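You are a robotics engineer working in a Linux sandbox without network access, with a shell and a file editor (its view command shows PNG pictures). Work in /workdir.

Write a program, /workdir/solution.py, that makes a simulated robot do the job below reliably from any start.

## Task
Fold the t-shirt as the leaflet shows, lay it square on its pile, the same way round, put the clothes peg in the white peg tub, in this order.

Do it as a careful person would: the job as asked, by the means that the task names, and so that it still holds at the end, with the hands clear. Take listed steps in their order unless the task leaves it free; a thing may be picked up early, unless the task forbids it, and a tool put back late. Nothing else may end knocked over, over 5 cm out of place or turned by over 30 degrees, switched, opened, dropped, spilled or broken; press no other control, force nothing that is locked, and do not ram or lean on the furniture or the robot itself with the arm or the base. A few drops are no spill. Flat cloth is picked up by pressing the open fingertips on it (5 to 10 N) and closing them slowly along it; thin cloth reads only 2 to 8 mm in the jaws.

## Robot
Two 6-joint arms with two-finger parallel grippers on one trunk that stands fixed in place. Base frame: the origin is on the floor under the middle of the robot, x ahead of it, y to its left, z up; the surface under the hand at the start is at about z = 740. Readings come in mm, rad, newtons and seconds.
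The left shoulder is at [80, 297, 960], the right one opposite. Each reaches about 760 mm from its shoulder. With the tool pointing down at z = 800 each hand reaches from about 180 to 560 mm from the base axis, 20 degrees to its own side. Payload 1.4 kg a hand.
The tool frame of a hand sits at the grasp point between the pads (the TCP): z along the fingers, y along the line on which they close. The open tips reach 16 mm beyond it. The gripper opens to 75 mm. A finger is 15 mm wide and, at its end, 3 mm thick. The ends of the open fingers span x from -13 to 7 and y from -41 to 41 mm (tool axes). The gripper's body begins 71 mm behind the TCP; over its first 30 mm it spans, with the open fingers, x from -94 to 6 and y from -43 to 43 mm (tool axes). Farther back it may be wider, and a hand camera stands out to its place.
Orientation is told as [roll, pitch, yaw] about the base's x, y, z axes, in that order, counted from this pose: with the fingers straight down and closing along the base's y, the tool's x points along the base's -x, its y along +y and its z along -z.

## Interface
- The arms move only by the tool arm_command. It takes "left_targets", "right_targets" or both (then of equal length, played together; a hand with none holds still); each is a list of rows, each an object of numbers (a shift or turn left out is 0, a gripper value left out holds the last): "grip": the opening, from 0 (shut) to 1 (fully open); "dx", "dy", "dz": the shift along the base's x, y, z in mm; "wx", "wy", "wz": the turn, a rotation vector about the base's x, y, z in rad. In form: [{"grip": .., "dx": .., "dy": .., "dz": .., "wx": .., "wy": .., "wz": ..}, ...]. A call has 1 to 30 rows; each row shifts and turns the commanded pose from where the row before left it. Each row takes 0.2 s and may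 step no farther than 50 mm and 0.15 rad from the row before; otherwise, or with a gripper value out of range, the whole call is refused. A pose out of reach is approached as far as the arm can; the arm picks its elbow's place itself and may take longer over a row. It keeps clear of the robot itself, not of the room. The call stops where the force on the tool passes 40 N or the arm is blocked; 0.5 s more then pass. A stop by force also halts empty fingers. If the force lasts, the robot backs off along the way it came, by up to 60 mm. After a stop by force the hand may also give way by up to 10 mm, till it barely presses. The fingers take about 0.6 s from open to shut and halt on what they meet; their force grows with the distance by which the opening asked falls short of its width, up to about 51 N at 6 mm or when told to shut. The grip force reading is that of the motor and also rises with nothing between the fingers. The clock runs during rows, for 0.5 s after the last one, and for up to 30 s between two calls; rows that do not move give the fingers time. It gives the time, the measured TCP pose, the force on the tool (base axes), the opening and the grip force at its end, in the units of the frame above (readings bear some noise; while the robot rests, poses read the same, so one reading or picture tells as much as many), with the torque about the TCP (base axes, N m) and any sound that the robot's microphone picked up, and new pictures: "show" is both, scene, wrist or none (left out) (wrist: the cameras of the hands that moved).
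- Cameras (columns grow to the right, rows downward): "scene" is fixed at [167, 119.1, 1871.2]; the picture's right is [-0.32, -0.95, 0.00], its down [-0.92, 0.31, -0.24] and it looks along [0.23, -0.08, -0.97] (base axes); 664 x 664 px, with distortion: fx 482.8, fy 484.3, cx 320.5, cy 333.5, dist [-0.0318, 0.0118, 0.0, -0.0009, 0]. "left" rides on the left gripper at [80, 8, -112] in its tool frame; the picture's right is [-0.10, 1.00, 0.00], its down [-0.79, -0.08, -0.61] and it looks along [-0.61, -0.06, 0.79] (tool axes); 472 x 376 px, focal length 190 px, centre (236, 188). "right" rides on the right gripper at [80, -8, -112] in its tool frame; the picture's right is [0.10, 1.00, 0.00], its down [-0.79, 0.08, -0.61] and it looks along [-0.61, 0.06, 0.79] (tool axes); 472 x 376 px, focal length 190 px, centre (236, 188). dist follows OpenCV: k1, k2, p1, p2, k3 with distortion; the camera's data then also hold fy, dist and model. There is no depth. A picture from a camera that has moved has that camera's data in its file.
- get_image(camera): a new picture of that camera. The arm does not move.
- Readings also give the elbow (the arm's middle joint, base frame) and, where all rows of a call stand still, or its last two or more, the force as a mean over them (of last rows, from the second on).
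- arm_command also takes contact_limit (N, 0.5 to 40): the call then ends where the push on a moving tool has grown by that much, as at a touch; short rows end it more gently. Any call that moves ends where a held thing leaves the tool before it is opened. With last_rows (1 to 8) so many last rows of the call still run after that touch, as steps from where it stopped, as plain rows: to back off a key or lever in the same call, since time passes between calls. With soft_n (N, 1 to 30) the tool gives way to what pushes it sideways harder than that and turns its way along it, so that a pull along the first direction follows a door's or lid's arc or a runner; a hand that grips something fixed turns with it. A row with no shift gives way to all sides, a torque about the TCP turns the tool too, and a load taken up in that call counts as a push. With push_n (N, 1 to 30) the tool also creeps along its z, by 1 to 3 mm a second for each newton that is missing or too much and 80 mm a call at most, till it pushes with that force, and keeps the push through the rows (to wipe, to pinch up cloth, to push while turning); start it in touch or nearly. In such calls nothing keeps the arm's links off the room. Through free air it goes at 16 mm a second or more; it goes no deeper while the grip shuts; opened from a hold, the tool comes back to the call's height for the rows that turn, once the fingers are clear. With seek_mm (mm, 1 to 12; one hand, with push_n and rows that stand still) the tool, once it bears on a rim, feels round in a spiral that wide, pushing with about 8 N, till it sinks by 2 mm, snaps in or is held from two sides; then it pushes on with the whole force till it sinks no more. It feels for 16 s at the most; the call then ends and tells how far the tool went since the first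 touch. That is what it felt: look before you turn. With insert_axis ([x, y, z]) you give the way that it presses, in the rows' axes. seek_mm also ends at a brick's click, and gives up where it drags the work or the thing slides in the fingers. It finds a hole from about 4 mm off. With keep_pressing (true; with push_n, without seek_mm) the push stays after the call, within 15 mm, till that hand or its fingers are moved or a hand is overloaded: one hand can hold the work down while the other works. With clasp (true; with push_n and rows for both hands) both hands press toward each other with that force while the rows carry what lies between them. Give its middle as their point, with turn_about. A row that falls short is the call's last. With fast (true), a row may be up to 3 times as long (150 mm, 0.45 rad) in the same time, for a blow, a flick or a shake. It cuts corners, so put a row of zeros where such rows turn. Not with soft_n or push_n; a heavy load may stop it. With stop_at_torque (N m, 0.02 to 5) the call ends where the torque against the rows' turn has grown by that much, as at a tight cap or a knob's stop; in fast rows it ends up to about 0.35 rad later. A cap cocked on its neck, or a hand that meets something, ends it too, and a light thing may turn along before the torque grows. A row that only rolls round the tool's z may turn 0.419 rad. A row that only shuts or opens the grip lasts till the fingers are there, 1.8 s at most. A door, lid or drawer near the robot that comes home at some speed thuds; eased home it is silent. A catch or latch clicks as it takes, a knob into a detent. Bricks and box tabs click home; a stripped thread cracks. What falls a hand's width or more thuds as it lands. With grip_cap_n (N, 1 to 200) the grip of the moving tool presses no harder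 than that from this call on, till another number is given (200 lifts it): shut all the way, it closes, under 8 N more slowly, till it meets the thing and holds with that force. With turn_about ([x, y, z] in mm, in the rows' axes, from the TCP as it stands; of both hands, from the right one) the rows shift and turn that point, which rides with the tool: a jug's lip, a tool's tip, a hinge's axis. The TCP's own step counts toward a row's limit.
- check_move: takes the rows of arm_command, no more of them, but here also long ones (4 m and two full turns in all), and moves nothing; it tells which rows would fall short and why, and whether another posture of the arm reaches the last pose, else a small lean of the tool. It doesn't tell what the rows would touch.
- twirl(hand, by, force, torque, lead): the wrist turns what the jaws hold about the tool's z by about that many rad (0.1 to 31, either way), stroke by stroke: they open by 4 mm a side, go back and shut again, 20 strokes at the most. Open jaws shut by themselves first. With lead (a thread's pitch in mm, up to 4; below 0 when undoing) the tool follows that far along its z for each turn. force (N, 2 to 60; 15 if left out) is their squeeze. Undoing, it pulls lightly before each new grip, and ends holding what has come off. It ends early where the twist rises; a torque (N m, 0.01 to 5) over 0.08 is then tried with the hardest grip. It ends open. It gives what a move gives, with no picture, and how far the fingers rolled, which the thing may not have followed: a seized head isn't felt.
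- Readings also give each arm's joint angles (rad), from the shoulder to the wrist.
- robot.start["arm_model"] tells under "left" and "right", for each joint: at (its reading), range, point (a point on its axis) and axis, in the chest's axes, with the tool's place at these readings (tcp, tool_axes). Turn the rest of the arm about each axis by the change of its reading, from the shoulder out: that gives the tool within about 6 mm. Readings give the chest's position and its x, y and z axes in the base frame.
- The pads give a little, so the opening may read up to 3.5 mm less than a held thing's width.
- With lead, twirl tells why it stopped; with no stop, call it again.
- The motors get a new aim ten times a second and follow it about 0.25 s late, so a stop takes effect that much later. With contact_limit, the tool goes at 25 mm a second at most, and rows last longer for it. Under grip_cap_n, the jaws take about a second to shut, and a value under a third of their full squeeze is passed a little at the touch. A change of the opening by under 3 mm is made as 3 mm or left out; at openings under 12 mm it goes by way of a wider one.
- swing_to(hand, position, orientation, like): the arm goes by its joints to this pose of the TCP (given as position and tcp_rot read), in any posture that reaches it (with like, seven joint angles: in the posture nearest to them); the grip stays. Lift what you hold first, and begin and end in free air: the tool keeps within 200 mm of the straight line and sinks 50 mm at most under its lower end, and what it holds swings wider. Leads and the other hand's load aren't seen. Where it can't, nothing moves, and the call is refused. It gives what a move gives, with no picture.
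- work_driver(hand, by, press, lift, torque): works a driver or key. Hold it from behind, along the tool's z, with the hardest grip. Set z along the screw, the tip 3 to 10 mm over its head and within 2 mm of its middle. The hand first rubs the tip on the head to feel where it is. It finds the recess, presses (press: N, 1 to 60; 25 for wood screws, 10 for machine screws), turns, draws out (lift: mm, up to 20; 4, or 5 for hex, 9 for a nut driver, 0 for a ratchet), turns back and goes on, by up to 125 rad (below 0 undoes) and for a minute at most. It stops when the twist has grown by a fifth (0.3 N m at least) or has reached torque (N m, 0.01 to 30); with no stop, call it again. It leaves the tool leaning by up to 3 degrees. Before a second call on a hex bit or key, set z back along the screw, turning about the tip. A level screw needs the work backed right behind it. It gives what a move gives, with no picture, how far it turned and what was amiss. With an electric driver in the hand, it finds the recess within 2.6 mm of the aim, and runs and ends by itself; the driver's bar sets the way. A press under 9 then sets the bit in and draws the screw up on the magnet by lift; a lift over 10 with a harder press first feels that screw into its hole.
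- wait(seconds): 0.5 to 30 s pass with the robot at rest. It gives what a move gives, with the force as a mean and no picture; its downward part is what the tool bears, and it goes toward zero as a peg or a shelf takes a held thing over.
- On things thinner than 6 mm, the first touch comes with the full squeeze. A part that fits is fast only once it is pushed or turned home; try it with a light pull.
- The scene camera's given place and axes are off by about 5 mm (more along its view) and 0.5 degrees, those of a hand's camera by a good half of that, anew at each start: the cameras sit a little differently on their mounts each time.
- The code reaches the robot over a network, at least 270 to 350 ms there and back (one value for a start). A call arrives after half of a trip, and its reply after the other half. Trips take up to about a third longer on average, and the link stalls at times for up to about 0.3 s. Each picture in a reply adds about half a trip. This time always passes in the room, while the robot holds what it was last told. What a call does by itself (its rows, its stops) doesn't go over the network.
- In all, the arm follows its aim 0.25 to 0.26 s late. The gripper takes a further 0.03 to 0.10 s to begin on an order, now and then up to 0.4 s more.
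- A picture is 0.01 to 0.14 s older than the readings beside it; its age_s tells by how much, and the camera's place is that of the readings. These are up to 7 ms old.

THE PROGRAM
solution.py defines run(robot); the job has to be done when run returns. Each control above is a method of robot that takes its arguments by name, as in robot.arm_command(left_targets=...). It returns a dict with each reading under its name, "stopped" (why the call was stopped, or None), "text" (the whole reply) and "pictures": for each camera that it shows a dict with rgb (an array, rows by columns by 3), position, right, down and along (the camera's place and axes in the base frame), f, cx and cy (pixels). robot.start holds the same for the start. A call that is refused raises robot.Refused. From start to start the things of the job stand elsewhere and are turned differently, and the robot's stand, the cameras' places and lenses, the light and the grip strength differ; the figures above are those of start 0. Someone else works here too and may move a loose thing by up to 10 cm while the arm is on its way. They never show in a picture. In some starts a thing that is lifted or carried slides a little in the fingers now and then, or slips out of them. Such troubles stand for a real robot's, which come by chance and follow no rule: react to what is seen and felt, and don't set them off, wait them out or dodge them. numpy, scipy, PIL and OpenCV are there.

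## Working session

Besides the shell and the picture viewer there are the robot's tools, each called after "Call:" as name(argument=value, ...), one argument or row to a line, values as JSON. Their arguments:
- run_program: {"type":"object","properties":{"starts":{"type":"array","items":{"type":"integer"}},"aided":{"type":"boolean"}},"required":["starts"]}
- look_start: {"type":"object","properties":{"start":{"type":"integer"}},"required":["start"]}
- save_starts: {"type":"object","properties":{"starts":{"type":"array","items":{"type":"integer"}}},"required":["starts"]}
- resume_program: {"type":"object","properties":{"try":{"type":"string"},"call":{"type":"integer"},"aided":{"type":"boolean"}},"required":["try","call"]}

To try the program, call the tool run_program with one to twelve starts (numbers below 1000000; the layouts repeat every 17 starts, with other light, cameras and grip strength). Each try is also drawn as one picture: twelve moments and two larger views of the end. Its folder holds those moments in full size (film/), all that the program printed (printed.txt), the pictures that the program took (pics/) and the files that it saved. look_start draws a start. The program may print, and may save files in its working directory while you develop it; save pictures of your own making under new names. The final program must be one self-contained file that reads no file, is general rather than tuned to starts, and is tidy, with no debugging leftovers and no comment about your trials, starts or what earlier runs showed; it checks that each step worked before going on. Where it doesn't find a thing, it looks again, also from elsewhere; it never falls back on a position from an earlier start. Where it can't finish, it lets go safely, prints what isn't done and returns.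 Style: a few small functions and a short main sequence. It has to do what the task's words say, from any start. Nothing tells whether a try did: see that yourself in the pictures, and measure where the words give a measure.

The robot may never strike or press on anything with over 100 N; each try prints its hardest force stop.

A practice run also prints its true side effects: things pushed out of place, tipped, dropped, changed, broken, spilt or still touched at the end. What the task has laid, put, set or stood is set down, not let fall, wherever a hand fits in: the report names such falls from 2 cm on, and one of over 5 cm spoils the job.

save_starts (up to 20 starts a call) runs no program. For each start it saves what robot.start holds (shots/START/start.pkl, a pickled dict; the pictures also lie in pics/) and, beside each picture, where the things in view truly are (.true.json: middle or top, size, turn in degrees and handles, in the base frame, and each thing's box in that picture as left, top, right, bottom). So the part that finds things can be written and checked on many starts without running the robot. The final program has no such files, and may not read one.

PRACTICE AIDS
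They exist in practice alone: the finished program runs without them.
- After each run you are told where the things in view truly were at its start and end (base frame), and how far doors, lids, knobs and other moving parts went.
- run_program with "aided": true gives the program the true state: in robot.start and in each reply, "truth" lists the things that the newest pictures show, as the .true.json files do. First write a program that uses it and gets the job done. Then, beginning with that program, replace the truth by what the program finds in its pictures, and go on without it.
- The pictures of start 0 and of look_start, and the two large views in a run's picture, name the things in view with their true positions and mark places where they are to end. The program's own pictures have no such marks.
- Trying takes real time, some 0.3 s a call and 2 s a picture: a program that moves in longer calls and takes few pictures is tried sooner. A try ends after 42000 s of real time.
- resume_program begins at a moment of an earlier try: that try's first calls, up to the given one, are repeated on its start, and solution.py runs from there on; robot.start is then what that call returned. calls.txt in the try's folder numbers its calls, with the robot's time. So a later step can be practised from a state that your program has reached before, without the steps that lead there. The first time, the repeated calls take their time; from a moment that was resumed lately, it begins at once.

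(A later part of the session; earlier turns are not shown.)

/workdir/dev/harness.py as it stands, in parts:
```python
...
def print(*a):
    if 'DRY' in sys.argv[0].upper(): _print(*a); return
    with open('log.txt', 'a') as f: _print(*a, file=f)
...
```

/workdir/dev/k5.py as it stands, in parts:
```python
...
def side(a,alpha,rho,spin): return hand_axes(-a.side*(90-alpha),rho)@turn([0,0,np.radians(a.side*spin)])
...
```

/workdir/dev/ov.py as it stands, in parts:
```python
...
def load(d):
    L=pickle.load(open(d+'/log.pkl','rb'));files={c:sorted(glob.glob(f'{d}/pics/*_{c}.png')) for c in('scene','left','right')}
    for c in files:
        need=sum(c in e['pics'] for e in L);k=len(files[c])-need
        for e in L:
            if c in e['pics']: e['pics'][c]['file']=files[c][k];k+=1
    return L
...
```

```bash
cd /workdir; cat src/b_cloth.py src/c_shirt.py
```

```text
# ---------------------------------------------------------------- looking

def rest_goal(arm):
    return Goal(np.array([250.0, arm.side * 470, 1000]), hand_axes(arm.side * 25, 0), 1.0)


def put_aside(body, *arms):
    goals = {arm: rest_goal(arm) for arm in arms if np.linalg.norm(arm.tip - rest_goal(arm).tip) > 30}
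    if goals:
        body.travel(goals, TABLE + 160)


def take_turn(body, place):
    """The hand that is nearer to a place, with the other one out of its way."""
    arm = body.nearer(place)
    put_aside(body, *(other for other in body.arms if other is not arm))
    return arm


def look(body, spots):
    """Pictures from the hands' cameras.  spots gives each hand a place for its tips, a heading and the least tilt."""
    body.travel({arm: Goal(tip, hand_axes(heading, arm.tilt_for([tip], heading, tilt)), float(arm.grip > 0))
                 for arm, (tip, heading, tilt) in spots.items()}, show='wrist', settle=True)
    return body.views()


def look_at(body, frame, u, v=135, height=210, tilt=-8, heading=0):
    """Pictures from both hands, held on either side of a frame's middle line."""
    return look(body, {arm: (at(frame.world((u, arm.side * v)), TABLE + height), arm.side * heading, tilt) for arm in body.arms})


def look_down(body, place, height=250):
    """A picture from the nearer hand, held over a place."""
    arm = take_turn(body, place)
    return look(body, {arm: (at(place, TABLE + height), bearing(place - arm.base) / 2, -8)})


def search(body, what, find, places):
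    """Look down on one place after another, till find makes the thing out in the picture."""
    for place in places:
        found = find(look_down(body, np.array(place, float)))
        if found is not None:
            return found
    raise Trouble(what + ' was not found')


def survey(body):
    """Find the flat shirt and calibrate both arms on its outline."""
    views = body.views()
    for x in 300, 400, 230, None:
        shirt, score = spot(views, View.cloth_votes, SHIRT, (0, -8, 8), (110, 350), (-330, 330))
        if score > 0.5:
            break
        if x is None:
            raise Trouble('the flat t-shirt was not found')
        views += look_at(body, Frame((x, 0), 0), 0, 170, 300)
    shirt, _ = calibrate(body, views, shirt, [40, 30, 25, 20, 15, 10, 7, 5, 3])
    for place in (225, 160, 210, 10, -10), (160, 190, 160, 15, -60), (100, 180, 150, -25, 0), (280, 220, 200, -5, 20), (350, 150, 140, 30, -10):
        views += look_at(body, shirt, *place)
        shirt, matched = calibrate(body, views, shirt, [15, 10, 6, 4, 3, 2, 2])
    if sum(matched) < 1000:
        raise Trouble('the t-shirt does not lie flat')
    return shirt


def outline_of(views, thickness=0.0, level=CLOTH):
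    """Places on the outline of cloth that thick with their outward normals, from steep enough lines of sight."""
    places, normals = [np.zeros((0, 2))], [np.zeros((0, 2))]
    for view in views:
        pixels, beyond = view.outline()
        if len(pixels):
            found, facing = view.on_ground(pixels, beyond, level + thickness / 4)
            sight = (found - view.place[:2]) / (view.place[2] - level)
            hidden = thickness * np.maximum((sight * facing).sum(1), 0)
            keep = (np.linalg.norm(sight, axis=1) < 1.7) & (hidden < 10)
            places.append((found - facing * hidden[:, None])[keep])
            normals.append(facing[keep])
    return np.vstack(places), np.vstack(normals)


def refit(frame, polygon, outline, reaches=(35, 25, 18, 12, 8, 5, 3, 3)):
    """Shift and turn a frame till the polygon lies on the outline; also the share of it that was seen."""
    (points, normals), (places, facing) = border_points(polygon), outline
    if not len(places):
        return frame, 0.0
    middle = points.mean(0)
    for reach in reaches:
        tree = cKDTree(np.c_[places, 3 * reach * facing])
        lever, normal, pivot = (points - middle) @ frame.axes, normals @ frame.axes, frame.world(middle)
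        far, nearest = tree.query(np.c_[pivot + lever, 3 * reach * normal])
        rows = np.c_[normal, lever[:, 0] * normal[:, 1] - lever[:, 1] * normal[:, 0]]
        weighted = rows.T * (1 + (far / reach) ** 2) ** -2
        change = np.linalg.solve(weighted @ rows + np.diag([1, 1, 3e4]), weighted @ ((places[nearest] - pivot - lever) * normal).sum(1))
        heading = frame.heading + np.degrees(change[2])
        frame = Frame(Frame(pivot + change[:2], heading).world(-middle), heading)
    return frame, np.mean(cKDTree(places).query(frame.world(points))[0] < 5)


def fit_box(frame, size, outline):
    """The rectangle, near the given one, along which the outline runs: its frame in the middle, its size, and the share seen of its near end and sides."""
    size = np.array(size, float)
    for reach in 70, 45, 30, 20, 14, 14:
        places, facing = frame.local(outline[0]), outline[1] @ frame.axes.T
        sides, slopes, seen = np.outer(size / 2, [-1, 1]), [], []
        for axis, end in (0, 0), (0, 1), (1, 0), (1, 1):
            along, across = places[:, 1 - axis], places[:, axis]
            near = (facing[:, axis] * (2 * end - 1) > 0.75) & (np.abs(across - sides[axis, end]) < reach)
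            bands = np.linspace(-0.44, 0.44, 9) * size[1 - axis]
            marks = np.array([((a + b) / 2, np.median(across[inside])) for a, b in zip(bands, bands[1:])
                              if (inside := near & (along > a) & (along < b)).sum() > 3]).reshape(-1, 2)
            seen.append(len(marks) / 8)
            if len(marks) > 1:
                sides[axis, end] = np.median(marks[:, 1])
                slopes += [((2 * axis - 1) * (b[1] - a[1]) / (b[0] - a[0])) for i, a in enumerate(marks) for b in marks[i + 1:] if b[0] - a[0] > 70]
        frame = Frame(frame.world(sides.mean(1)), frame.heading + (np.degrees(np.median(slopes)) if slopes else 0))
        size = sides[:, 1] - sides[:, 0]
    return frame, size, min(seen[:1] + seen[2:])


# ---------------------------------------------------------------- handling cloth

def hover(body, aims, level):
    """Bring each hand to its goal from above, correcting on the way, till it is a finger's breadth over the level."""
    body.travel({arm: Goal(at(aim.tip, level + 100), aim.axes, aim.grip) for arm, aim in aims.items()}, level + 100)
    for height in 45, 32, 24, 18:
        body.move({arm: [Goal(at(aim.tip, level + height + lead)) for lead in (18, 9, 0)[height < 40:]]
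                   for arm, aim in aims.items()}, step=20, settle=True)
        if height < 40 and all(arm.miss() < 2.5 for arm in aims):
            break


def pinch(body, spots, opening, thickness=2.0, push=7.0):
    """Pinch up cloth across its edge.  spots gives each hand a place for its inner finger, the way to the edge, and its axes."""
    aims = {arm: Goal(at(place + opening / 2 * out, CLOTH + thickness / 6), axes, opening / 75) for arm, (place, out, axes) in spots.items()}
    hover(body, aims, CLOTH + thickness / 2)
    shares = np.linspace(0, 1, 1 + int(opening // 5))[1:]
    body.move({arm: [aim, Goal(push=push / 2), Goal(push=push), Goal(push=push)]
               + [Goal(aim.tip - at(spots[arm][1], 0) * share * opening / 2, None, aim.grip * (1 - share), push) for share in shares]
               + [Goal(push=push)] * 2 for arm, aim in aims.items()}, step=13)


def arch(arm, end, axes, peak, count=10):
    """Goals that carry what the hand holds over to the end, like a page."""
    first, last = Goal(arm.goal.tip, arm.goal.axes, 0.0), Goal(end, axes, 0.0)
    goals = [between(first, last, share) for share in np.linspace(0, 1, count + 1)[1:]]
    rises = [peak * min(1, 2.4 * share, 2.4 * (1 - share)) for share in np.linspace(0, 1, count + 1)[1:]]
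    return [Goal(first.tip + 8 * UP)] + [Goal(goal.tip + (rise + 6 * (rise > 0)) * UP, goal.axes) for goal, rise in zip(goals, rises)]


def let_go(body, ways, rake=25.0, opening=30.0, rise=12.0):
    """Open the fingers and draw each hand along its way and up, which unrolls the pinched edge."""
    steps = ((0, 0, 0), (opening / 4, 0, 0.5), (opening / 2, 1, 1), (opening / 2, 1, 1),
             ((opening + rake) / 2, rise / 3, 1), (opening / 2 + rake, rise, 1), (opening / 2 + rake, 80, 1))
    body.move({arm: [Goal(arm.goal.tip + at(ahead * way, up), None, share * opening / 75) for ahead, up, share in steps]
               for arm, way in ways.items()})


# ---------------------------------------------------------------- folding

def flip_in(body, arm, shirt, fold, lying, point, out, bite, peak, least, lift=0):
    """Pinch a point of the shirt's edge, whose part lies in the given frame, and turn it over the fold line."""
    inner, inward = point - bite * out, -arm.side * shirt.axes[1]
    place = lying.world(inner)
    end = at(shirt.world((inner[0], arm.side * (2 * fold + 8) - inner[1])), TABLE + 12 + lift)
    first, last = lying.heading + bearing(out) - arm.side * 90, shirt.heading - bearing(out) + arm.side * 90
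    tilt = arm.tilt_for([end + at(30 * inward, 10)], last, least)
    start = arm.tilt_for([at(lying.world(point), height) for height in (CLOTH, CLOTH + 60)], first, max(least, tilt - 20))
    put_aside(body, *(other for other in body.arms if other is not arm))
    pinch(body, {arm: (place, out @ lying.axes, hand_axes(first, start))}, bite + 4)
    body.move({arm: arch(arm, end, hand_axes(last, max(tilt, start - 10)), peak * (abs(inner[1]) - fold))}, step=40, settle=True)
    held = arm.holds(0.8)
    let_go(body, {arm: inward}, 25, 26 if lift else 30, 15 if lift else 12)
    return held


def find_sleeve(body, arm, shirt):
    """The frame in which the pattern's sleeve lies on the real one, which the first flip has drawn along."""
    side = arm.side
    guess = Frame(Frame(shirt.world((305, side * 225)), shirt.heading + side * 10).world((-340, -side * 245)), shirt.heading + side * 10)
    outline = outline_of(look(body, {arm: (at(shirt.world((330, side * 225)), TABLE + 170), 0, -5)}))
    return refit(guess, (SLEEVE * [1, side])[::side], outline)[0]


def fold_side(body, arm, shirt, fold):
    """Turn one side in along v = fold: first by its lower edge, then by the cuff of its sleeve."""
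    mirror = np.array([1, arm.side])
    edge = (shirt, (60, 182) * mirror, (0, 1) * mirror)
    cuff = ((376, 281) - 35 * unit(32)) * mirror, unit(122) * mirror
    if not (any(flip_in(body, arm, shirt, fold, *edge, bite, 0.7, -25) for bite in (36, 40, 44))
            and any(flip_in(body, arm, shirt, fold, find_sleeve(body, arm, shirt), *cuff, bite, 0.8, 0, 6 * (arm.side < 0))
                    for bite in (35, 39, 43))):
        raise Trouble(f'the {arm.name} side of the t-shirt could not be picked up')


def measure_strip(body, strip, length=480):
    """The middle and size of the shirt with both sides in."""
    views = look_at(body, strip, -150, tilt=-12) + look_at(body, strip, min(90, 520 - strip.origin[0]))
    strip, size, seen = fit_box(strip, (length, WIDTH), outline_of(views, 16))
    if seen < 0.4 or abs(size[1] - WIDTH) > 35:
        raise Trouble('the sides of the t-shirt did not stay in')
    return strip, size


def fold_sides(body, shirt):
    """Sides and sleeves in; the second fold makes up for where the first has come to lie."""
    fold_side(body, body.left, shirt, WIDTH / 2 - 1)
    views = look_at(body, shirt, 90, tilt=-12) + look_at(body, shirt, 330)
    shirt, _ = refit(shirt, SHIRT[len(HALF_SHIRT) - 5:], outline_of(views))
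    places, facing = outline_of(views, 12)
    across = shirt.local(places)[facing @ shirt.axes[1] > 0.8, 1]
    edge = np.median(np.r_[WIDTH / 2, across[np.abs(across - WIDTH / 2) < 35]])
    fold_side(body, body.right, shirt, np.clip(WIDTH - 1 - edge, 96, 110))
    return measure_strip(body, Frame(shirt.world((240, 0)), shirt.heading))


def make_room(body, strip, size):
    """Slide the strip to where both hands can work at its hem."""
    hem = strip.world((-size[0] / 2, 0))
    shift = np.array([max(HEM_X - hem[0], 0), min(10 - hem[1], -15)])
    if shift[0] < 10 and shift[1] > -25:
        return strip, size
    aims = {}
    for arm in body.arms:
        tip, heading = at(strip.world((40, arm.side * 78)), TABLE + 5), -arm.side * 35
        aims[arm] = Goal(tip, hand_axes(heading, arm.tilt_for([tip + at(shift, 0), tip + 60 * UP], heading, 20)), 0.25)
    hover(body, aims, TABLE + 18)
    body.move({arm: [aim, Goal(push=4), Goal(push=4), Goal(aim.tip + at(shift, 0), push=4), Goal(push=4),
                     Goal(aim.tip + at(shift, 15)), Goal(aim.tip + at(shift, 55))] for arm, aim in aims.items()}, step=18)
    return measure_strip(body, Frame(strip.origin + shift, strip.heading), size[0])


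def holding(arm, frame, u, v, height, slant, tilt, lean=0):
    """The goal of a hand at its side of a frame's middle line, its jaws slanted off that line, the nearer one leaned down."""
    return Goal(at(frame.world((u, arm.side * v)), height), hand_axes(frame.heading - arm.side * (90 + slant), tilt, arm.side * lean))


def lean_for(arm, least, *hold):
    """The least lean with which the arm reaches that hold."""
    return next((lean for lean in range(least, 45, 5) if arm.reaches(*holding(arm, *hold, lean)[:2])), 45)


def pinch_end(body, end, v, bite, poses, thickness, least):
    """Pinch both corners of the near end, deeper each time, till the jaws hold that much cloth; tells how deep."""
    body.travel({arm: holding(arm, end, 90, v + 25, TABLE + 150, *poses[arm][:2]) for arm in body.arms})
    empty, bites = body.arms, {}
    for more in 0, 5, 10:
        bites.update({arm: bite + more for arm in empty})
        spots = {arm: (end.world((bites[arm], arm.side * v)), -unit(end.heading - arm.side * poses[arm][0]),
                       holding(arm, end, 0, 0, 0, *poses[arm]).axes) for arm in empty}
        slant = max(poses[arm][0] for arm in empty)
        pinch(body, spots, unit(slant) @ (bite, WIDTH / 2 - v) + 6 + 1.4 * more, thickness, 8 + more / 5)
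        body.move({arm: [Goal(arm.goal.tip + 10 * UP), Goal()] for arm in empty})
        empty = [arm for arm in empty if not arm.holds(least)]
        if not empty:
            return np.mean(list(bites.values()))
        let_go(body, {arm: spots[arm][1] for arm in empty}, 0, 30, 14)
    raise Trouble('the end of the t-shirt could not be picked up')


def fold_hem(body, strip, size):
    """Hem up to the collar.  Lifting the hem draws the collar nearer, so it is looked for on the way."""
    hem, v = Frame(strip.world((-size[0] / 2, 0)), strip.heading), size[1] / 2 - 26
    bite = pinch_end(body, hem, v, 27, {arm: (0, 30, 7) for arm in body.arms}, 2, 2.2)
    back, v = 200 - hem.origin[0], v + 7
    way = (bite, 60, 7), (back + 35, 170, 8), (back, 240, 15), (back + 90, 215, 8), (back + 180, 150, 0)
    body.move({arm: [holding(arm, hem, u, v, TABLE + height, 0, 30, lean) for u, height, lean in way] for arm in body.arms},
              step=38, show='wrist', settle=True)
    outline = outline_of(body.views())
    neck, seen = max((refit(Frame(hem.world((-drawn, 0)), hem.heading), NECK, outline) for drawn in (90, 130, 170, 210, 250)),
                     key=lambda fit: fit[1])
    if seen < 0.3 or not all(arm.holds(0.8) for arm in body.arms):
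        raise Trouble('the hem could not be brought up to the collar')
    top = Frame(neck.world((490, 0)), hem.heading + np.degrees(hem.local(neck.world((490, 0)))[1] / 400))
    u = LAND - bite
    leans = {arm: lean_for(arm, -15, top, u + 35, v, TABLE + 34, 0, 30) for arm in body.arms}
    body.move({arm: [holding(arm, top, u - ahead, v, TABLE + height, 0, 30, lean) for ahead, height in ((35, 74), (0, 24))]
               for arm, lean in leans.items()}, step=26, settle=True)
    let_go(body, {arm: top.axes[0] for arm in body.arms}, 35)
    return Frame(top.world((-120, 0)), top.heading)


# ---------------------------------------------------------------- from the table to the pile

def measure_pack(body, pack, spread=15):
    """The middle and size of the folded shirt on the table, and its outline."""
    views = []
    for u, tilt in (-70, -12), (40, -8), (-10, -12), (90, -8):
        views += look_at(body, Frame(pack.origin, 0), u, tilt=tilt)
        guess, score = spot(views, View.cloth_votes, box(240, WIDTH), pack.heading + np.arange(-spread, spread + 1, 5),
                            pack.origin[0] + [-110, 110], pack.origin[1] + [-110, 110], [TABLE + 8])
        outline = outline_of(views, 18)
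        found, size, seen = fit_box(guess, (240, WIDTH), outline)
        if len(views) > 2 and score > 0.6 and seen > 0.6:
            return found, size
    raise Trouble('the folded t-shirt was not found')


def swivel(body, pack, target):
    """Press on the middle of the pack and turn it to the target, a little too far at first since it trails the hand."""
    arm = take_turn(body, pack.origin)
    angle = target.heading - pack.heading
    angle += np.sign(angle) * TRAIL[int(abs(angle) > 90)]
    first = bearing(pack.origin - arm.base) - angle / 2
    start, finish = at(pack.origin, TABLE + 8), at(target.origin, TABLE + 8)
    hover(body, {arm: Goal(start, hand_axes(first, 0), 1.0)}, TABLE + 28)
    body.move({arm: [Goal(start), Goal(push=SPIN_PUSH / 2), Goal(push=SPIN_PUSH)]}, step=14)
    way = [Goal(start + share * (finish - start), hand_axes(first + share * angle, 0), None, SPIN_PUSH) for share in (0.25, 0.5, 0.75, 1)]
    body.move({arm: way + [Goal(None, hand_axes(first + angle - np.sign(angle) * UNTWIST, 0), None, SPIN_PUSH), Goal(finish + 12 * UP), Goal(finish + 90 * UP)]}, step=42)


def turn_round(body, pack):
    """Turn the pack on the table till its collar end is nearest, so that it lies the right way round once turned over."""
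    y = np.clip(0, pack.origin[1] - 30, pack.origin[1] + 50)
    target = Frame((410, y), -18 + y / 8)
    swivel(body, Frame(pack.origin, pack.heading + SPIN), target)
    for again in True, True, False:
        pack, size = measure_pack(body, target, 45)
        if abs(pack.heading - target.heading) < 15 and pack.origin[0] > 375:
            return pack, size
        if again:
            swivel(body, pack, target)
    raise Trouble('the folded t-shirt could not be turned round')


def pile_in(views):
    pile, score = spot(views, View.cloth_votes, box(*PILE_SIZE), range(-30, 31, 5), (250, 500), (230, 640), [PILE - 8])
    return pile if score > 0.4 else None


def measure_pile(body, pile, top):
    """The middle and size of the pile's outline, and the frame of the print on its top, if that is seen."""
    put_aside(body, body.right)
    views = [view for u in (-45, 75) for view in look(body, {body.left: (at(pile.world((u, 0)), top + 215), 0, -8)})]
    pile, size, seen = fit_box(pile, PILE_SIZE, outline_of(views, 6, top - 12))
    places = grid(np.arange(-85, 60.0, 2), np.arange(-70, 70.0, 2), top)
    printed = views[0].sample(~views[0].blue(), np.dstack([pile.world(places[..., :2]), places[..., 2]])) > 0.5
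    return pile, size, pile.world(np.median(places[printed, :2], axis=0)) if seen > 0.2 and printed.sum() > 300 else None


def find_pile(body):
    """The pile's frame, with u toward the collar, its size and the place of its print."""
    for places in [(290, 400), (300, 300)], [(300, 510), (400, 400), (240, 380)]:
        pile, size, printed = measure_pile(body, search(body, 'the pile', pile_in, places), PILE)
        if printed is not None and pile.local(printed)[0] < -15 and np.abs(size - PILE_SIZE).max() < 25:
            return pile, size, printed
    raise Trouble('no pile with its collars away from the robot was found')


def within_reach(arm, pile, u, v):
    """The frame nearest to the pile's in which the right hand reaches its corner, and the tilt that it needs there."""
    for short in range(0, 120, 4):
        frame = Frame(pile.origin - short * unit(PULL[0]), pile.heading - short * PULL[1])
        for tilt in range(50, 73, 4) if not short else [72]:
            if arm.reaches(*holding(arm, frame, u, v, PILE + 17, -30, tilt, RIGHT_LEAN)[:2], 0.62):
                return frame, tilt, short
    raise Trouble('the pile is out of reach')


def lay_on_pile(body, pack, size, pile):
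    """Lift the pack by its collar end and lay it on the pile from the near edge on, which turns it over."""
    left, right = body.arms
    end, v = Frame(pack.world((-size[0] / 2, 0)), pack.heading), size[1] / 2 - INSET
    frame, far_tilt, short = within_reach(right, pile, size[0] / 2 - BITE + AHEAD, v + APART)
    bite = pinch_end(body, end, v, BITE, {left: LEFT_POSE, right: RIGHT_POSE}, 24, LEAST)
    span, u, v = size[0] - bite, size[0] / 2 - bite + AHEAD, v + APART
    near = max(-112, 196 - frame.origin[0])
    left_lean = lean_for(left, -10, pile, u + 45, v + 15, PILE + 28, -20, 10)
    poses = {left: [LEFT_POSE, (0, 25, 0), (-20, 10, left_lean)], right: [RIGHT_POSE, (5, 66, 0), (-30, far_tilt, RIGHT_LEAN)]}

    def way(arm, frame, *steps):
        """Goals from steps of u, height and the way from the pinching pose (0) by the hanging one (1) to the last (2)."""
        return [holding(arm, frame, u, v, height, *(np.interp(stage, (0, 1, 2), values) for values in zip(*poses[arm])))
                for u, height, stage in steps]

    top = PILE + span + 38
    body.move({arm: way(arm, end, (bite, TABLE + 45, 0), (bite + 20, TABLE + 130, 0.4), (bite + 70, TABLE + 215, 0.8), (bite + 80, top, 1))
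               + way(arm, frame, (near + 50, top, 1), (near, top - 10, 1), (near, top - 10, 1)) for arm in body.arms}, step=36)
    if not all(arm.holds(LEAST - 1) for arm in body.arms):
        print('the grip on the t-shirt has slipped')
    reach = u - near
    body.move({arm: way(arm, frame, (near + 17, PILE + span - 5, 1.05), (near + 0.4 * reach, PILE + 142, 1.4),
                        (near + 0.72 * reach, PILE + 84, 1.8), (u - 22, PILE + 48, 2)) for arm in body.arms}, step=30, settle=True)
    for back, height in (8, 30), (0, 17):
        body.move({arm: way(arm, frame, (u - back, PILE + height, 2)) for arm in body.arms}, step=12, settle=True)
    outward = {arm: unit(frame.heading - arm.side * poses[arm][2][0]) for arm in body.arms}
    if short:
        let_go(body, {right: outward.pop(right)}, RAKE, 24)
        body.move({left: way(left, pile, (u + 2, PILE + 22, 2), (u + 4, PILE + 17, 2))}, step=14, settle=True)
    let_go(body, outward, RAKE, 24)
```

```bash
cd /workdir; cat src/d_peg.py src/e_main.py dev/h2.py dev/x5.py; cat dev/harness.py; cat dev/dr.sh
```

```text
# ---------------------------------------------------------------- the peg

def peg_in(views, height=TABLE + 9):
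    """The frame of the red peg, along its length."""
    xs, ys = np.arange(150, 700, 1.5), np.arange(-600, 660, 1.5)
    for view in views:
        red = np.uint8(view.sample(view.red(), grid(xs, ys, height)) > 0.5)
        count, labels = cv2.connectedComponents(cv2.dilate(red, np.ones((7, 7), np.uint8)))
        for label in range(1, count):
            rows, columns = np.nonzero(red * (labels == label))
            if len(rows) > 150:
                places = np.c_[xs[rows], ys[columns]]
                peg = Frame(places.mean(0), bearing(np.linalg.eigh(np.cov(places.T))[1][:, 1]))
                low, high = np.percentile(peg.local(places), [1, 99], axis=0)
                if 55 < high[0] - low[0] < 100 and 10 < high[1] - low[1] < 42:
                    return Frame(peg.world(((low[0] + high[0]) / 2, 0)), peg.heading)
    return None


def tub_in(views):
    """The frame of the white tub, along its length."""
    shape, heights = box(125, 85), [TABLE + 4, TABLE + 31]
    tub, _ = spot(views, View.white_votes, shape, range(0, 180, 10), (250, 690), (100, 650), heights)
    tub, score = spot(views, View.white_votes, shape, tub.heading + np.arange(-9, 10, 3),
                      tub.origin[0] + np.array([-12, 12]), tub.origin[1] + np.array([-12, 12]), heights, 2.0)
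    return tub if score > TUB_SCORE else None


def white_around(view, peg):
    """Whether the peg lies within the tub, which then shows on all its sides."""
    corners = box(96, 42)
    sides = peg.world(np.linspace(corners, np.roll(corners, 1, 0), 20))
    return view.sample(view.white(), np.dstack([sides, np.full(sides.shape[:2], TABLE + 9)])).mean(0).min() > 0.45


def pose_along(arm, thing, height):
    """The goal over a thing with the jaws across its length, leaning no more than the arm needs to reach it."""
    outward = bearing(thing.origin - arm.base)
    off = (thing.heading - outward + 90) % 180 - 90
    sideways = abs(off) > 40
    for slope in range(0, 41, 3):
        axes = hand_axes(outward + off, slope * (not sideways), -np.sign(off) * slope * sideways)
        if all(arm.reaches(at(thing.origin, height + above), axes) for above in (0, 60)):
            break
    return Goal(at(thing.origin, height), axes)


def pick_peg(body, peg):
    """Grip the peg with the nearer hand; tells that hand, or None if the peg is not in it."""
    arm = take_turn(body, peg.origin)
    aim = pose_along(arm, peg, TABLE + 5)
    body.travel({arm: Goal(aim.tip + 110 * UP, aim.axes, 0.65)}, show='wrist', settle=True)
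    for height, show in (45, 'wrist'), (16, 'none'):
        peg = peg_in(body.views())
        if peg is None or np.linalg.norm(peg.origin - aim.tip[:2]) > 25:
            return None
        aim = pose_along(arm, peg, TABLE + 5)
        body.move({arm: [Goal(aim.tip + (height + 12) * UP, aim.axes), Goal(aim.tip + height * UP)]}, step=20, show=show, settle=True)
    body.move({arm: [aim]}, step=8, settle=True)
    body.move({arm: [Goal(grip=0.0), Goal(), Goal(), Goal()]}, grip_cap_n=25)
    body.move({arm: [Goal(aim.tip + 50 * UP)]}, step=20)
    if arm.holds(8):
        return arm
    body.move({arm: [Goal(grip=0.65), Goal(aim.tip + 110 * UP)]})
    return None


def set_down(body, arm, aim):
    """Lower the peg till it rests, let go and back off."""
    hover(body, {arm: Goal(aim.tip, aim.axes, 0.0)}, aim.tip[2] - 4)
    body.move({arm: [aim, Goal(push=1.0), Goal(push=1.0)]}, step=8)
    body.move({arm: [Goal(None, None, (arm.width + 14) / 75), Goal(), Goal(aim.tip - 45 * aim.axes[:, 2]), Goal(aim.tip + 110 * UP)]}, step=20)


def find_tub(body):
    """The tub's frame, from close by."""
    places = [(420, 390), (440, 270), (400, 510), (330, 380), (440, 150)]
    for _ in range(3):
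        tub = search(body, 'the peg tub', tub_in, places)
        close = tub_in(look_down(body, tub.origin - 125 * unit(bearing(tub.origin - body.left.base)), 225))
        if close is not None and np.linalg.norm(close.origin - tub.origin) < 35:
            return close
        places = places[1:] + places[:1]
    raise Trouble('the peg tub was not found')


def put_in_tub(body):
    """Set the peg down in the tub, once a look from right above shows the tub where it was."""
    arm = body.left
    for _ in range(3):
        tub = find_tub(body)
        aim = pose_along(arm, tub, TABLE + 12)
        body.travel({arm: Goal(aim.tip + 60 * UP - 95 * aim.axes[:, 2] + at(15 * aim.axes[:2, 0], 0), aim.axes)}, show='wrist', settle=True)
        if not arm.holds(8):
            return
        seen = tub_in(body.views())
        if seen is not None and np.linalg.norm(seen.origin - tub.origin) < 20:
            return set_down(body, arm, pose_along(arm, Frame((seen.origin + tub.origin) / 2, tub.heading), TABLE + 12))
    raise Trouble('the peg tub does not stay in its place')


def stow_peg(body):
    """Put the peg in the tub, looking for it anew after each move.  The right hand sets it down where the left can take it."""
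    places = [(340, -260), (320, -60), (300, -400), (320, 120), (450, 380), (480, -200), (480, 40), (280, 280)]
    for _ in range(PEG_TRIES):
        peg = search(body, 'the clothes peg', peg_in, places)
        if white_around(body.views()[0], peg):
            return
        arm = pick_peg(body, peg)
        if arm is body.right:
            set_down(body, arm, pose_along(arm, Frame(HANDOVER, 0), TABLE + 5))
        elif arm is body.left:
            put_in_tub(body)
        last = (arm or body.nearer(peg.origin)).tip[:2]
        places.insert(0, last - 70 * unit(bearing(last - body.nearer(last).base)))
    raise Trouble('the clothes peg could not be put in the tub')


# ---------------------------------------------------------------- the job

def check_laid(body, pile, size, printed):
    """Look at the pile again, and tell if the shirt does not lie square on it."""
    whole, grown, now = measure_pile(body, pile, PILE + 20)
    if now is None:
        raise Trouble('the t-shirt does not lie face up on its pile')
    if np.any(np.abs(pile.local(whole.origin)) + (grown - size) / 2 > 20) or np.linalg.norm(now - printed) > 30:
        print('Not done: the t-shirt lies on its pile, but not square.')


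def finish(body):
    """Lower whatever the hands still hold, let go, and take them clear."""
    full = [arm for arm in body.arms if arm.grip == 0]
    if full:
        body.move({arm: [Goal(at(arm.tip, TABLE + 25))] for arm in full}, step=20, contact_limit=8)
        body.move({arm: [Goal(grip=0.5), Goal(), Goal(arm.tip + 80 * UP)] for arm in full})
    put_aside(body, *body.arms)


def run(robot):
    body = Body(robot)
    left_to_do = ['fold the t-shirt', 'lay it on its pile', 'put the peg in the tub']
    try:
        strip, size = fold_sides(body, survey(body))
        pack, _ = measure_pack(body, fold_hem(body, *make_room(body, strip, size)))
        left_to_do.pop(0)
        pack, size = turn_round(body, pack)
        pile, pile_size, printed = find_pile(body)
        lay_on_pile(body, pack, size, pile)
        check_laid(body, pile, pile_size, printed)
        left_to_do.pop(0)
        stow_peg(body)
    except (Trouble, robot.Refused) as trouble:
        print(f'Not done: {", ".join(left_to_do)} ({trouble}).')
    finish(body)
def wrap(name, after=None, before=None):
    f = globals()[name]
    def g(*a, **k):
        if before: before(*a, **k)
        r = f(*a, **k)
        if after: after(r, *a, **k)
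        return r
    globals()[name] = g
def truth_of(body, word):
    for rep in [e['rep'] for e in LOG[::-1]] + [body.robot.start]:
        t = [t for t in rep.get('truth', []) if word in t['name']]
        if t: return max(t, key=lambda t: (t.get('centre') or t['top'])[2])
def tell(body):
    t = true_shirt(body.reply)
    if t: print('   truth', [np.array(t[k]).astype(int).tolist() for k in ('corners', 'top_z', 'neck', 'own_corners') if k in t])
FAKE = lambda body: type(body.robot).__name__ == 'Fake'
def _survey(shirt, body):
    global CONV, BODY, SHIRT0
    SHIRT0 = shirt; BODY = body; t0 = true_shirt(body.robot.start); print('shirt', shirt.origin, shirt.heading); note('shirt0', (shirt.origin, shirt.heading))
    if t0: T = Frame((t0['own_corners'][0][0], t0['neck'][1]), 0); CONV = lambda p: shirt.world(T.local(p))
wrap('survey', _survey)
def _found(word):
    def f(r, views, *a):
        t = truth_of(BODY, word)
        print('   see', word, r and (r.origin, round(r.heading, 1)), 'true', t and (CONV(t.get('centre') or t['top']), t['yaw']))
    return f
wrap('peg_in', _found('clothes')); wrap('tub_in', _found('peg tub')); wrap('pile_in', _found('folded'))
def _pile(r, body, pile, top):
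    t = truth_of(body, 'folded'); print('   pile', r[0].origin, round(r[0].heading, 1), r[1], r[2], 'true', t and (CONV(t['centre']), t['yaw'] + 90)); note('pilefit', (r[0].origin, r[0].heading, r[1]))
wrap('measure_pile', _pile)
def _strip(r, body, *a): print('   strip', r[0].origin, round(r[0].heading, 1), r[1]); note('strip', (r[0].origin, r[0].heading, r[1]))
wrap('measure_strip', _strip)
def _pack(r, body, *a): print('   pack', r[0].origin, round(r[0].heading, 1), r[1]); note('pack', (r[0].origin, r[0].heading, r[1])); tell(body)
wrap('measure_pack', _pack)
wrap('within_reach', lambda r, *a: print('   short', r[1:]))
_spot = spot
def spot(*a, **k):
    r = _spot(*a, **k); print('     spot', a[1].__name__, r[0].origin, r[0].heading, round(r[1], 2)); return r
PILES = {0: (339, 411, 2), 1: (363, 326, 14), 2: (323, 381, -10), 3: (375, 496, -2), 4: (363, 389, 7), 5: (316, 416, -3), 6: (309, 500, 2), 7: (374, 308, 1), 8: (383, 349, 2),
         9: (369, 339, 6), 10: (319, 402, 4), 11: (378, 400, 2), 12: (360, 295, 8), 13: (378, 459, -2), 14: (333, 454, 9), 15: (316, 404, -7), 16: (359, 338, 7)}
WATCH = set()
_inner = Body.move
def _watched(self, ways, step=36.0, show='none', settle=False, **options):
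    who = sys._getframe(1).f_code.co_name
    if show == 'none' and who in WATCH: show = 'both'
    _logged.who = who
    return _inner(self, ways, step, show, settle, **options)
Body.move = _watched
def on_pile(body, pile, tag):
    put_aside(body, body.right)
    body.travel({body.left: Goal(np.array([330., 60, 1000]), hand_axes(-45, 0), 1.0)}, 950, show='scene', settle=True)
    t = truth_of(body, 'folded'); true = Frame(CONV(t['centre']), t['yaw'] + 90 + SHIRT0.heading) if t and t['centre'][2] > 760 else pile
    note('pile', (true.origin, true.heading)); note('tag', tag); s = true_shirt(body.reply)
    if 'corners' in s:
        c = true.local([CONV(p) for p in s['corners']]); print('   on pile', tag, 'middle', c.mean(0), 'corners', c.round().ravel(), 'top', s['top_z'], 'neck', true.local(CONV(s['neck'])), 'fit', true.local(pile.origin))
    else: print('   on pile', s)
VAR = {0: dict(),
       1: dict(LAND=-10),
       2: dict(LAND=-10, BITE=38),
       4: dict(BITE=38, AHEAD=6),
       5: dict(LAND=-6, BITE=34, LEFT_POSE=(20, 10, 20), RIGHT_POSE=(35, 42, 20)),
       7: dict(LAND=-6, BITE=34, LEFT_POSE=(10, 10, 7), RIGHT_POSE=(20, 42, 7)),
       8: dict(LAND=-6, BITE=34, RIGHT_LEAN=-45, AHEAD=6, RAKE=45),
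       9: dict(LAND=-6, BITE=34, RIGHT_LEAN=-10, LEFT_POSE=(35, 10, 12)),
       10: dict(LAND=-12, BITE=34, APART=10, INSET=23),
       12: dict(LAND=-4, BITE=30, LEFT_POSE=(42, 10, 12), RIGHT_POSE=(42, 42, 12), AHEAD=4),
       3: dict(LAND=-6, BITE=34),
       6: dict(LAND=-6, BITE=34, PULL=(65, 0.0))}
def pat(body, pile):
    for v in -20, 20:
        aim = Goal(at(pile.world((-88, v)), PILE + 12), hand_axes(pile.heading, 0), 1.0)
        body.travel({body.left: Goal(aim.tip + 70 * UP, aim.axes, 1.0)}, PILE + 80)
        body.move({body.left: [aim, Goal(push=4), Goal(push=9), Goal(push=9), Goal(push=9)]}, step=20, show='wrist')
def run(robot):
    n = which(robot); globals().update(VAR.get(n, {})); print('variant', n, VAR.get(n))
    global PEG_TRIES
    PEG_TRIES = 4
    body = Body(robot); shirt = survey(body)
    if FAKE(body):
        wrap('measure_strip', before=lambda b, s, *a: stage(b, s, -242, 242))
        wrap('measure_pack', before=lambda b, s, *a: stage(b, s, -118, 118))
    try:
        strip, size = fold_sides(body, shirt)
        strip, size = make_room(body, strip, size)
        if FAKE(body): body.robot.paint([Frame(strip.world((-242 - 165, 0)), 0).world(np.r_[NECK, [(250, -100), (250, 100)]])])
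        WATCH.update({'pinch_end'})
        pack = fold_hem(body, strip, size)
        pack, size = measure_pack(body, pack)
        pack, size = turn_round(body, pack)
        put_aside(body, body.right)
        pile, pile_size, printed = find_pile(body)
        WATCH.update({'pinch_end', 'pinch', 'lay_on_pile', 'let_go'})
        lay_on_pile(body, pack, size, pile)
        WATCH.clear()
        if FAKE(body): body.robot.paint([])
        try: check_laid(body, pile, pile_size, printed)
        except Trouble as t: print('not done', t)
        on_pile(body, pile, 'laid')
        pat(body, pile)
        on_pile(body, pile, 'pat')
    except Trouble as t:
        print('not done', t); finish(body)
    try: stow_peg(body)
    except Trouble as t: print('not done', t)
    finish(body)


# ================================================================ DEV HARNESS
import pickle, time, sys
np.set_printoptions(precision=1, suppress=True, linewidth=170)
LOG = []
_print = print
def print(*a):
    if 'DRY' in sys.argv[0].upper(): _print(*a); return
    with open('log.txt', 'a') as f: _print(*a, file=f)
_move = Body.move
def _logged(self, ways, step=36.0, show='none', settle=False, **options):
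    who = getattr(_logged, 'who', None) or sys._getframe(1).f_code.co_name
    ok = _move(self, ways, step, show, settle, **options)
    r = self.reply
    LOG.append(dict(who=who, ok=ok, t=r['t'], T=time.time(), moved=[a.name for a in ways],
                    arms={a.name: dict(q=a.q, order=a.order, aim=a.aim, lag=a.lag, slack=a.slack, tip=a.tip, axes=a.axes, goal=tuple(a.goal), error=a.error) for a in self.arms},
                    scene_error=self.scene_error, rep={k: v for k, v in r.items() if k != 'pictures'},
                    pics={c: {k: v for k, v in p.items() if k != 'rgb'} for c, p in r['pictures'].items()}))
    for a in ways:
        print(f"{len(LOG):3d} {who[:9]:9s} t={r['t']:.1f} T={time.time()%1e5:.0f} {a.name[0]} tip", a.tip, 'miss', a.tip - a.goal.tip, 'F', r[a.name + '_contact_force'], 'w', a.width, a.squeeze, '' if ok else 'NOT OK')
    odd = [l for l in r['text'].split('\n') if any(w in l for w in ('stopped', 'reach', 'leant', 'sound', 'struck', 'thud'))]
    if odd: print('    !!', ' | '.join(odd)[:400])
    pickle.dump(LOG, open('log.pkl', 'wb'))
    return ok
Body.move = _logged
def note(k, v):
    LOG[-1].setdefault('notes', {})[k] = v; pickle.dump(LOG, open('log.pkl', 'wb'))
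def true_shirt(reply):
    return ([t for t in reply.get('truth', []) if 'club' in t['name']] or [t for e in LOG[::-1] for t in e['rep'].get('truth', []) if 'club' in t['name']] or [None])[0]
def which(robot):
    p = np.array(robot.start['pictures']['scene']['position'])
    return min(CAMS, key=lambda k: np.abs(CAMS[k] - p).sum())
def stage(body, frame, u0, u1, w=104):
    if type(body.robot).__name__ == 'Fake':
        body.robot.paint([frame.world([(u0, -w), (u1, -w), (u1, w), (u0, w)])])
        true_shirt(body.robot.start)['neck'] = list(frame.world((u1, 0)))
#!/bin/bash
python /workdir/dev/dry.py "$@" 2>&1 | awk '/==|!!!|short|   q|REFUSED|Error|Trace|pack|strip|File|not done/{print;next} {split($0,a,"miss \\[");split(a[2],b,"]");n=split(b[1],c," ");m=0;for(i=1;i<=n;i++){v=c[i]<0?-c[i]:c[i];if(v>m)m=v}; if(m>6&&$2!="pinch"&&$2!="scoop"&&$2!="shove")print}' | cut -c1-170
```

```bash
cd /workdir; cat dev/dry.py; cat dev/off.py; ls runs; ls runs/014_start0; sed -n 1,100p runs/014_start0/calls.txt | cut -c1-160
```

```text
"kinematic dry run with a flat synthetic picture"
import sys,importlib.util
sys.path.insert(0,'/workdir/dev')
from kin import *
from fit0 import POLY
class Fake:
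    class Refused(Exception):pass
    def __init__(s,i):
        s.start=start(i); T=truth(i); s.start['truth']=list(T.values()); s.k={h:Kin(s.start['arm_model'][h]) for h in('left','right')}
        s.q={h:s.k[h].at.copy() for h in s.k}; s.c={h:s.k[h].fk(s.q[h]) for h in s.k}; s.t=0; s.g={h:1 for h in s.k}
        import re;PILES=eval(re.search(r'PILES = (\{.*?\})',open('/workdir/dev/h2.py').read(),re.S).group(1));s.pile=PILES[i]
        u=T.get('peg tub') or T['white peg tub'];s.tub=(*(u.get('centre') or u['top'])[:2],u['yaw']);s.peg=(*T['clothes peg']['centre'][:2],T['clothes peg']['yaw']);s.held=None
        t=T['blue club t-shirt'];s.org=np.array([t['own_corners'][0][0],t['neck'][1]]);s.paint([POLY+s.org])
        s.mount={h:(s.c[h][1].T@(s.start['pictures'][h]['position']-s.c[h][0]),Rm(s.start['pictures'][h])@s.c[h][1]) for h in s.k}
        s.start['pictures']={c:s.pic(c) for c in('scene','left','right')}
    def paint(s,polys):
        s.tex=np.full((1200,1800,3),(215,180,130),'u1')
        for p in polys: cv2.fillPoly(s.tex,[((p+[0,900])[:,::-1]*16).round().astype('i4')],(50,90,150),cv2.LINE_AA,4)
    def things(s,p,uv,d,img):
        def rect(z,pose,u0,u1,w,col):
            G=(p['position']+d*((z-p['position'][2])/np.minimum(d[:,2:],-.01)))[:,:2]-pose[:2];a=np.radians(pose[2]);u=G@[np.cos(a),np.sin(a)];v=G@[-np.sin(a),np.cos(a)]
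            img.reshape(-1,3)[(u>u0)&(u<u1)&(abs(v)<w)]=col
        for z in 744,758,772: rect(z,s.tub,-62,62,42,(235,225,215))
        if not s.held: rect(749,s.peg,-37,37,10,(170,30,30))
        rect(772,s.pile,-112,112,101,(50,90,150));rect(781,s.pile,-75,-5,35,(235,225,215))
    def pic(s,c):
        p=dict(s.start['pictures'][c])
        if c!='scene':
            P,R=s.k[c].fk(s.q[c]);p['position']=P+R@s.mount[c][0];p['right'],p['down'],p['along']=s.mount[c][1]@R.T
        h,w=p['rgb'].shape[:2];uv=np.stack(np.meshgrid(np.arange(w),np.arange(h)),-1).reshape(-1,2)
        d=ray(p,uv);G=p['position']+d*((742-p['position'][2])/np.minimum(d[:,2:],-.01));G=G.reshape(h,w,3).astype('f4')
        p['rgb']=cv2.remap(s.tex,G[...,1]+900,G[...,0],cv2.INTER_LINEAR)
        s.things(p,uv,d,p['rgb'])
        if c!='scene':p['rgb'][200:]=40
        return p
    def arm_command(s,**a):
        n=0;moved=[]
        for h in s.k:
            worst=0
            for r in a.get(h+'_targets',[]):
                d=np.array([r.get(k,0) for k in('dx','dy','dz')]);w=np.array([r.get(k,0) for k in('wx','wy','wz')])
                m=3 if a.get('fast') else 1
                assert np.linalg.norm(d)<=50.01*m and np.linalg.norm(w)<=.1501*m,(d,w)
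                s.g[h]=r.get('grip',s.g[h]); assert 0<=s.g[h]<=1
                s.c[h]=(s.c[h][0]+d,Rot.from_rotvec(w).as_matrix()@s.c[h][1])
                q,e=s.k[h].ik(*s.c[h],s.q[h]);worst=max(worst,e)
                fr=np.radians([0.42,1.4,.85,.85,.77,.85]);s.q[h]=np.clip(s.q[h],q-fr,q+fr)
                P,R=s.k[h].fk(s.q[h])
                if s.g[h]<.03 and not s.held and np.linalg.norm(P-[*s.peg[:2],760])<25: s.held=h
                if s.held==h and s.g[h]>.1: s.held=None;s.peg=(*(P+16*R[:,2])[:2],np.degrees(np.arctan2(R[1,0],R[0,0])));print('   q peg set',s.peg,P,'tub',s.tub)
            n=max(n,len(a.get(h+'_targets',[])))
            if h+'_targets' in a: moved.append(h)
            if worst>2: print('   !!!',h,'short by',round(worst),s.q[h])
        assert 1<=n<=30
        s.t+=.2*n+.9
        cams={'both':['scene']+moved,'scene':['scene'],'wrist':moved}.get(a.get('show'),[])
        o=dict(t=s.t,stopped=None,text='',pictures={c:s.pic(c) for c in cams},truth=s.start['truth'])
        for h in s.k:
            p,R=s.k[h].fk(s.q[h])
            o.update({h+'_position':p.tolist(),h+'_tcp_rot':Rot.from_matrix(R@R0).as_euler('xyz').tolist(),h+'_contact_force':[0,0,0],h+'_gripper_width':max(20 if s.held==h else 6,75*s.g[h]),h+'_gripper_force':50*(s.g[h]<.03),h+'_joint angles':np.insert(s.q[h],2,0).tolist()})
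        return o
if __name__=='__main__':
    import os;os.chdir('/tmp')
    sp=importlib.util.spec_from_file_location('s','/workdir/solution.py');m=importlib.util.module_from_spec(sp);sp.loader.exec_module(m)
    for i in sys.argv[1:]: print('== start',i);f=Fake(int(i));m.run(f);print('== time',f.t)
"offline namespace with the whole program"
import sys,glob;sys.path.insert(0,'/workdir/dev')
exec(''.join(open(f).read() for f in sorted(glob.glob('/workdir/src/[a-z]_*.py'))))
import pickle,util
from ov import load,dirs,top,sheet
np.set_printoptions(precision=1,suppress=True,linewidth=170)
class Rb:pass
def body_at(d,e,last=None):
    i=int(d.split('start')[-1]);r=Rb();r.start=util.start(i if glob.glob(f'/workdir/shots/{i}') else i%17);b=Body(r);last=last or e
    for a in b.arms:a.error=last['arms'][a.name]['error'];a.read(e['rep'])
    b.scene_error=last['scene_error']
    b.reply=dict(e['rep'],pictures={c:dict(p,rgb=cv2.imread(p['file'])[:,:,::-1]) for c,p in e['pics'].items()})
    return b
def conv(d,L):
    i=int(d.split('start')[-1])%17;t0=util.truth(i)['blue club t-shirt'];sh=Frame(*[e['notes']['shirt0'] for e in L if 'shirt0' in e.get('notes',{})][0])
    T=Frame((t0['own_corners'][0][0],t0['neck'][1]),0);return lambda p:sh.world(T.local(p))
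002_start4
003_start1
004_start0
004_start1
004_start2
004_start4
005_start0
005_start1
005_start10
005_start11
005_start12
005_start2
005_start3
005_start5
005_start6
005_start7
005_start8
005_start9
006_start0
006_start1
006_start10
006_start11
006_start12
006_start2
006_start3
006_start5
006_start6
006_start7
006_start8
006_start9
007_start0
007_start1
007_start10
007_start11
007_start12
007_start2
007_start3
007_start5
007_start6
007_start7
007_start8
007_start9
008_start0
009_start11
010_start1
010_start12
010_start15
010_start3
010_start6
011_start6
012_start0
012_start1
012_start10
012_start11
012_start12
012_start2
012_start3
012_start5
012_start6
012_start7
012_start8
012_start9
013_start0
013_start1
013_start10
013_start2
013_start3
013_start5
013_start6
013_start9
014_start0
014_start1
014_start10
014_start12
014_start2
014_start3
014_start4
014_start5
014_start6
014_start7
014_start8
014_start9
calls.txt
film
film.png
log.pkl
log.txt
pics
printed.txt
solution.py
1 3.3 s arm_command
2 6.9 s arm_command
3 11.1 s arm_command
4 14.4 s arm_command
5 18.0 s arm_command
6 22.3 s arm_command
7 25.3 s arm_command
8 27.4 s arm_command
9 29.1 s arm_command
10 33.2 s arm_command
11 36.9 s arm_command
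12 39.4 s arm_command
13 42.9 s arm_command
14 45.4 s arm_command
15 47.5 s arm_command
16 49.3 s arm_command
17 53.2 s arm_command
18 59.0 s arm_command
19 61.7 s arm_command
20 65.1 s arm_command
21 68.7 s arm_command
22 72.4 s arm_command
23 75.4 s arm_command
24 77.5 s arm_command
25 79.3 s arm_command
26 81.0 s arm_command
27 82.7 s arm_command
28 86.6 s arm_command
29 90.1 s arm_command
30 92.8 s arm_command
31 96.2 s arm_command
32 98.8 s arm_command
33 101.0 s arm_command
34 102.7 s arm_command
35 104.4 s arm_command
36 106.1 s arm_command
37 109.9 s arm_command
38 115.6 s arm_command
39 118.3 s arm_command
40 121.7 s arm_command
41 125.1 s arm_command
42 128.3 s arm_command
43 130.4 s arm_command
44 132.2 s arm_command
45 136.8 s arm_command
46 140.1 s arm_command
47 143.2 s arm_command
48 147.3 s arm_command
49 149.1 s arm_command
50 151.2 s arm_command
51 152.9 s arm_command
52 156.7 s arm_command
53 158.6 s arm_command
54 163.5 s arm_command
55 166.8 s arm_command
56 169.6 s arm_command
57 174.4 s arm_command
58 177.2 s arm_command
59 181.1 s arm_command
60 186.3 s arm_command
61 188.4 s arm_command
62 190.1 s arm_command
63 192.3 s arm_command
64 199.3 s arm_command
65 202.7 s arm_command
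66 205.4 s arm_command
67 209.2 s arm_command
68 212.5 s arm_command
69 214.6 s arm_command
70 217.1 s arm_command
71 222.2 s arm_command
72 223.9 s arm_command
73 226.1 s arm_command
74 227.8 s arm_command
75 232.2 s arm_command
76 234.3 s arm_command
77 237.4 s arm_command
78 239.8 s arm_command
79 241.9 s arm_command
80 243.6 s arm_command
81 248.3 s arm_command
82 250.4 s arm_command
83 253.5 s arm_command
84 255.7 s arm_command
85 257.8 s arm_command
86 259.6 s arm_command
87 264.5 s arm_command
88 266.5 s arm_command
89 269.4 s arm_command
90 271.1 s arm_command
91 273.2 s arm_command
92 278.7 s arm_command
93 281.5 s arm_command
94 284.2 s arm_command
95 286.6 s arm_command
96 288.5 s arm_command
97 290.2 s arm_command
98 291.9 s arm_command
99 293.4 s arm_command
100 295.9 s arm_command
```

```bash
cd /workdir; cat > dev/tab.py <<'E'
import sys,pickle,glob,numpy as np
np.set_printoptions(precision=1,suppress=True,linewidth=200)
R=sys.argv[1]
for d in sorted(glob.glob(f'/workdir/runs/{R}_start*'),key=lambda s:int(s.split('start')[-1])):
    L=pickle.load(open(d+'/log.pkl','rb'));out=[];side=[]
    for i,e in enumerate(L):
        if e['who']=='flip_in': side.append('%s%.1f'%(e['moved'][0][0],e['rep'][e['moved'][0]+'_gripper_width']))
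        if e['who']=='fold_hem': break
        if e['who']=='pinch_end' and L[i-1]['who']=='pinch':
            p=L[i-1]
            for h in e['moved']:
                a=p['arms'][h];out.append('%s w%.1f/%.1f tip%s miss%s F%s%s'%(h[0],p['rep'][h+'_gripper_width'],e['rep'][h+'_gripper_width'],a['tip'].round().astype(int),(a['tip']-a['goal'][0]).round().astype(int),np.round(p['rep'][h+'_contact_force']).astype(int),'' if p['ok'] else ' STOP'))
    print(d.split('_')[-1],' '.join(side));print('    '+'\n    '.join(out))
E
python dev/tab.py 014
```

```text
start0 l3.8 l4.9 r4.2 r4.2
    l w4.6/4.2 tip[278  88 742] miss[-7 -2  0] F[-7  2 13]
    r w4.9/3.4 tip[286 -67 742] miss[-5  3  0] F[-8 -2 13]
start1 l3.2 l3.5 r3.8 r4.2
    l w33.0/0.0 tip[265   3 738] miss[0 0 0] F[ 1 -2 -3] STOP
    r w32.6/3.2 tip[ 261 -159  744] miss[0 0 0] F[-1 -2  6] STOP
    l w3.8/3.5 tip[280  -1 737] miss[-11   1  -6] F[-7  3 11]
start2 l3.0 l3.0 r4.0 r4.2
    l w32.9/1.3 tip[268  41 743] miss[0 0 0] F[-1  0  0] STOP
    r w33.6/3.4 tip[ 272 -118  746] miss[0 0 0] F[ 0 -2  5] STOP
    l w4.6/4.4 tip[290  31 742] miss[-3 -6  0] F[-7  3 14]
start3 l2.7 l3.7 r2.7 r3.7
    l w1.4/1.4 tip[298 128 741] miss[-1 -3 -1] F[-6  1  8]
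    r w3.1/3.1 tip[278 -33 741] miss[-7  3 -2] F[-6 -3 12]
    l w2.0/2.0 tip[300 128 741] miss[-3 -3 -2] F[-8  0 12]
    l w21.1/1.7 tip[278 134 739] miss[0 0 0] F[0 0 2] STOP
start4 l4.3 l2.6 r4.1 r3.4
    l w1.7/1.7 tip[286  36 743] miss[-2 -6  0] F[-6  3 11]
    r w1.9/1.9 tip[ 283 -104  740] miss[-5  3 -2] F[-7 -2 11]
    l w19.4/2.9 tip[271  43 743] miss[0 0 0] F[1 0 2] STOP
    r w19.2/3.8 tip[ 273 -107  740] miss[0 0 0] F[2 0 2] STOP
start5 l3.1 l3.4 r4.0 r3.2
    l w3.8/3.6 tip[277  82 741] miss[-8 -1 -2] F[-8  3 15]
    r w2.9/2.7 tip[287 -56 742] miss[-4  3  0] F[-7 -4 12]
start6 l3.3 l4.4 r3.7 r3.0
    l w2.2/2.2 tip[294 114 744] miss[-1 -5  1] F[-8  2 12]
    r w5.9/3.3 tip[279 -37 741] miss[-5  4 -1] F[-7 -3  8]
    l w4.1/4.1 tip[297 115 743] miss[-3 -4  1] F[-8  1 13]
start7 l3.6 l4.3 r4.3 r3.2
    l w4.3/4.0 tip[277 -66 742] miss[-5 -5  0] F[-5  6 10]
    r w1.8/1.8 tip[ 280 -219  741] miss[-8 -3 -1] F[-6  2 11]
    r w3.6/3.6 tip[ 284 -217  741] miss[-8 -1 -1] F[-7  1 12]
start8 l4.1 l2.1 r4.8 r3.2
    l w33.2/2.2 tip[266   9 738] miss[0 0 0] F[ 0  0 -4] STOP
    r w32.6/2.9 tip[ 271 -154  745] miss[0 0 0] F[-1 -2  4] STOP
    l w3.9/3.8 tip[282   5 737] miss[-12   2  -5] F[-7  4 11]
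start9 l3.0 l3.0 r2.8 r3.2
    l w2.5/2.2 tip[284 -21 741] miss[-2 -8 -1] F[-5  3 10]
    r w2.8/2.8 tip[ 279 -169  740] miss[-8 -1 -2] F[-6  0 12]
    l w6.0/3.2 tip[286 -20 741] miss[-5 -7 -1] F[-6  4  9]
start10 l3.8 l3.2 r3.6 r1.8
    l w4.3/4.2 tip[279  78 741] miss[-5 -1 -1] F[-6  3 11]
    r w5.6/3.4 tip[279 -70 739] miss[-10  -2  -3] F[-6 -2 14]
start12 l3.0 l2.8 r4.6 r3.2
    l w1.8/1.8 tip[285 -60 747] miss[ -1 -11   4] F[-6  4 10]
    r w5.2/4.6 tip[ 276 -203  741] miss[-8  0 -1] F[-8  0 19]
    l w4.0/2.6 tip[290 -61 746] miss[ -2 -13   4] F[-6  5 11]
```

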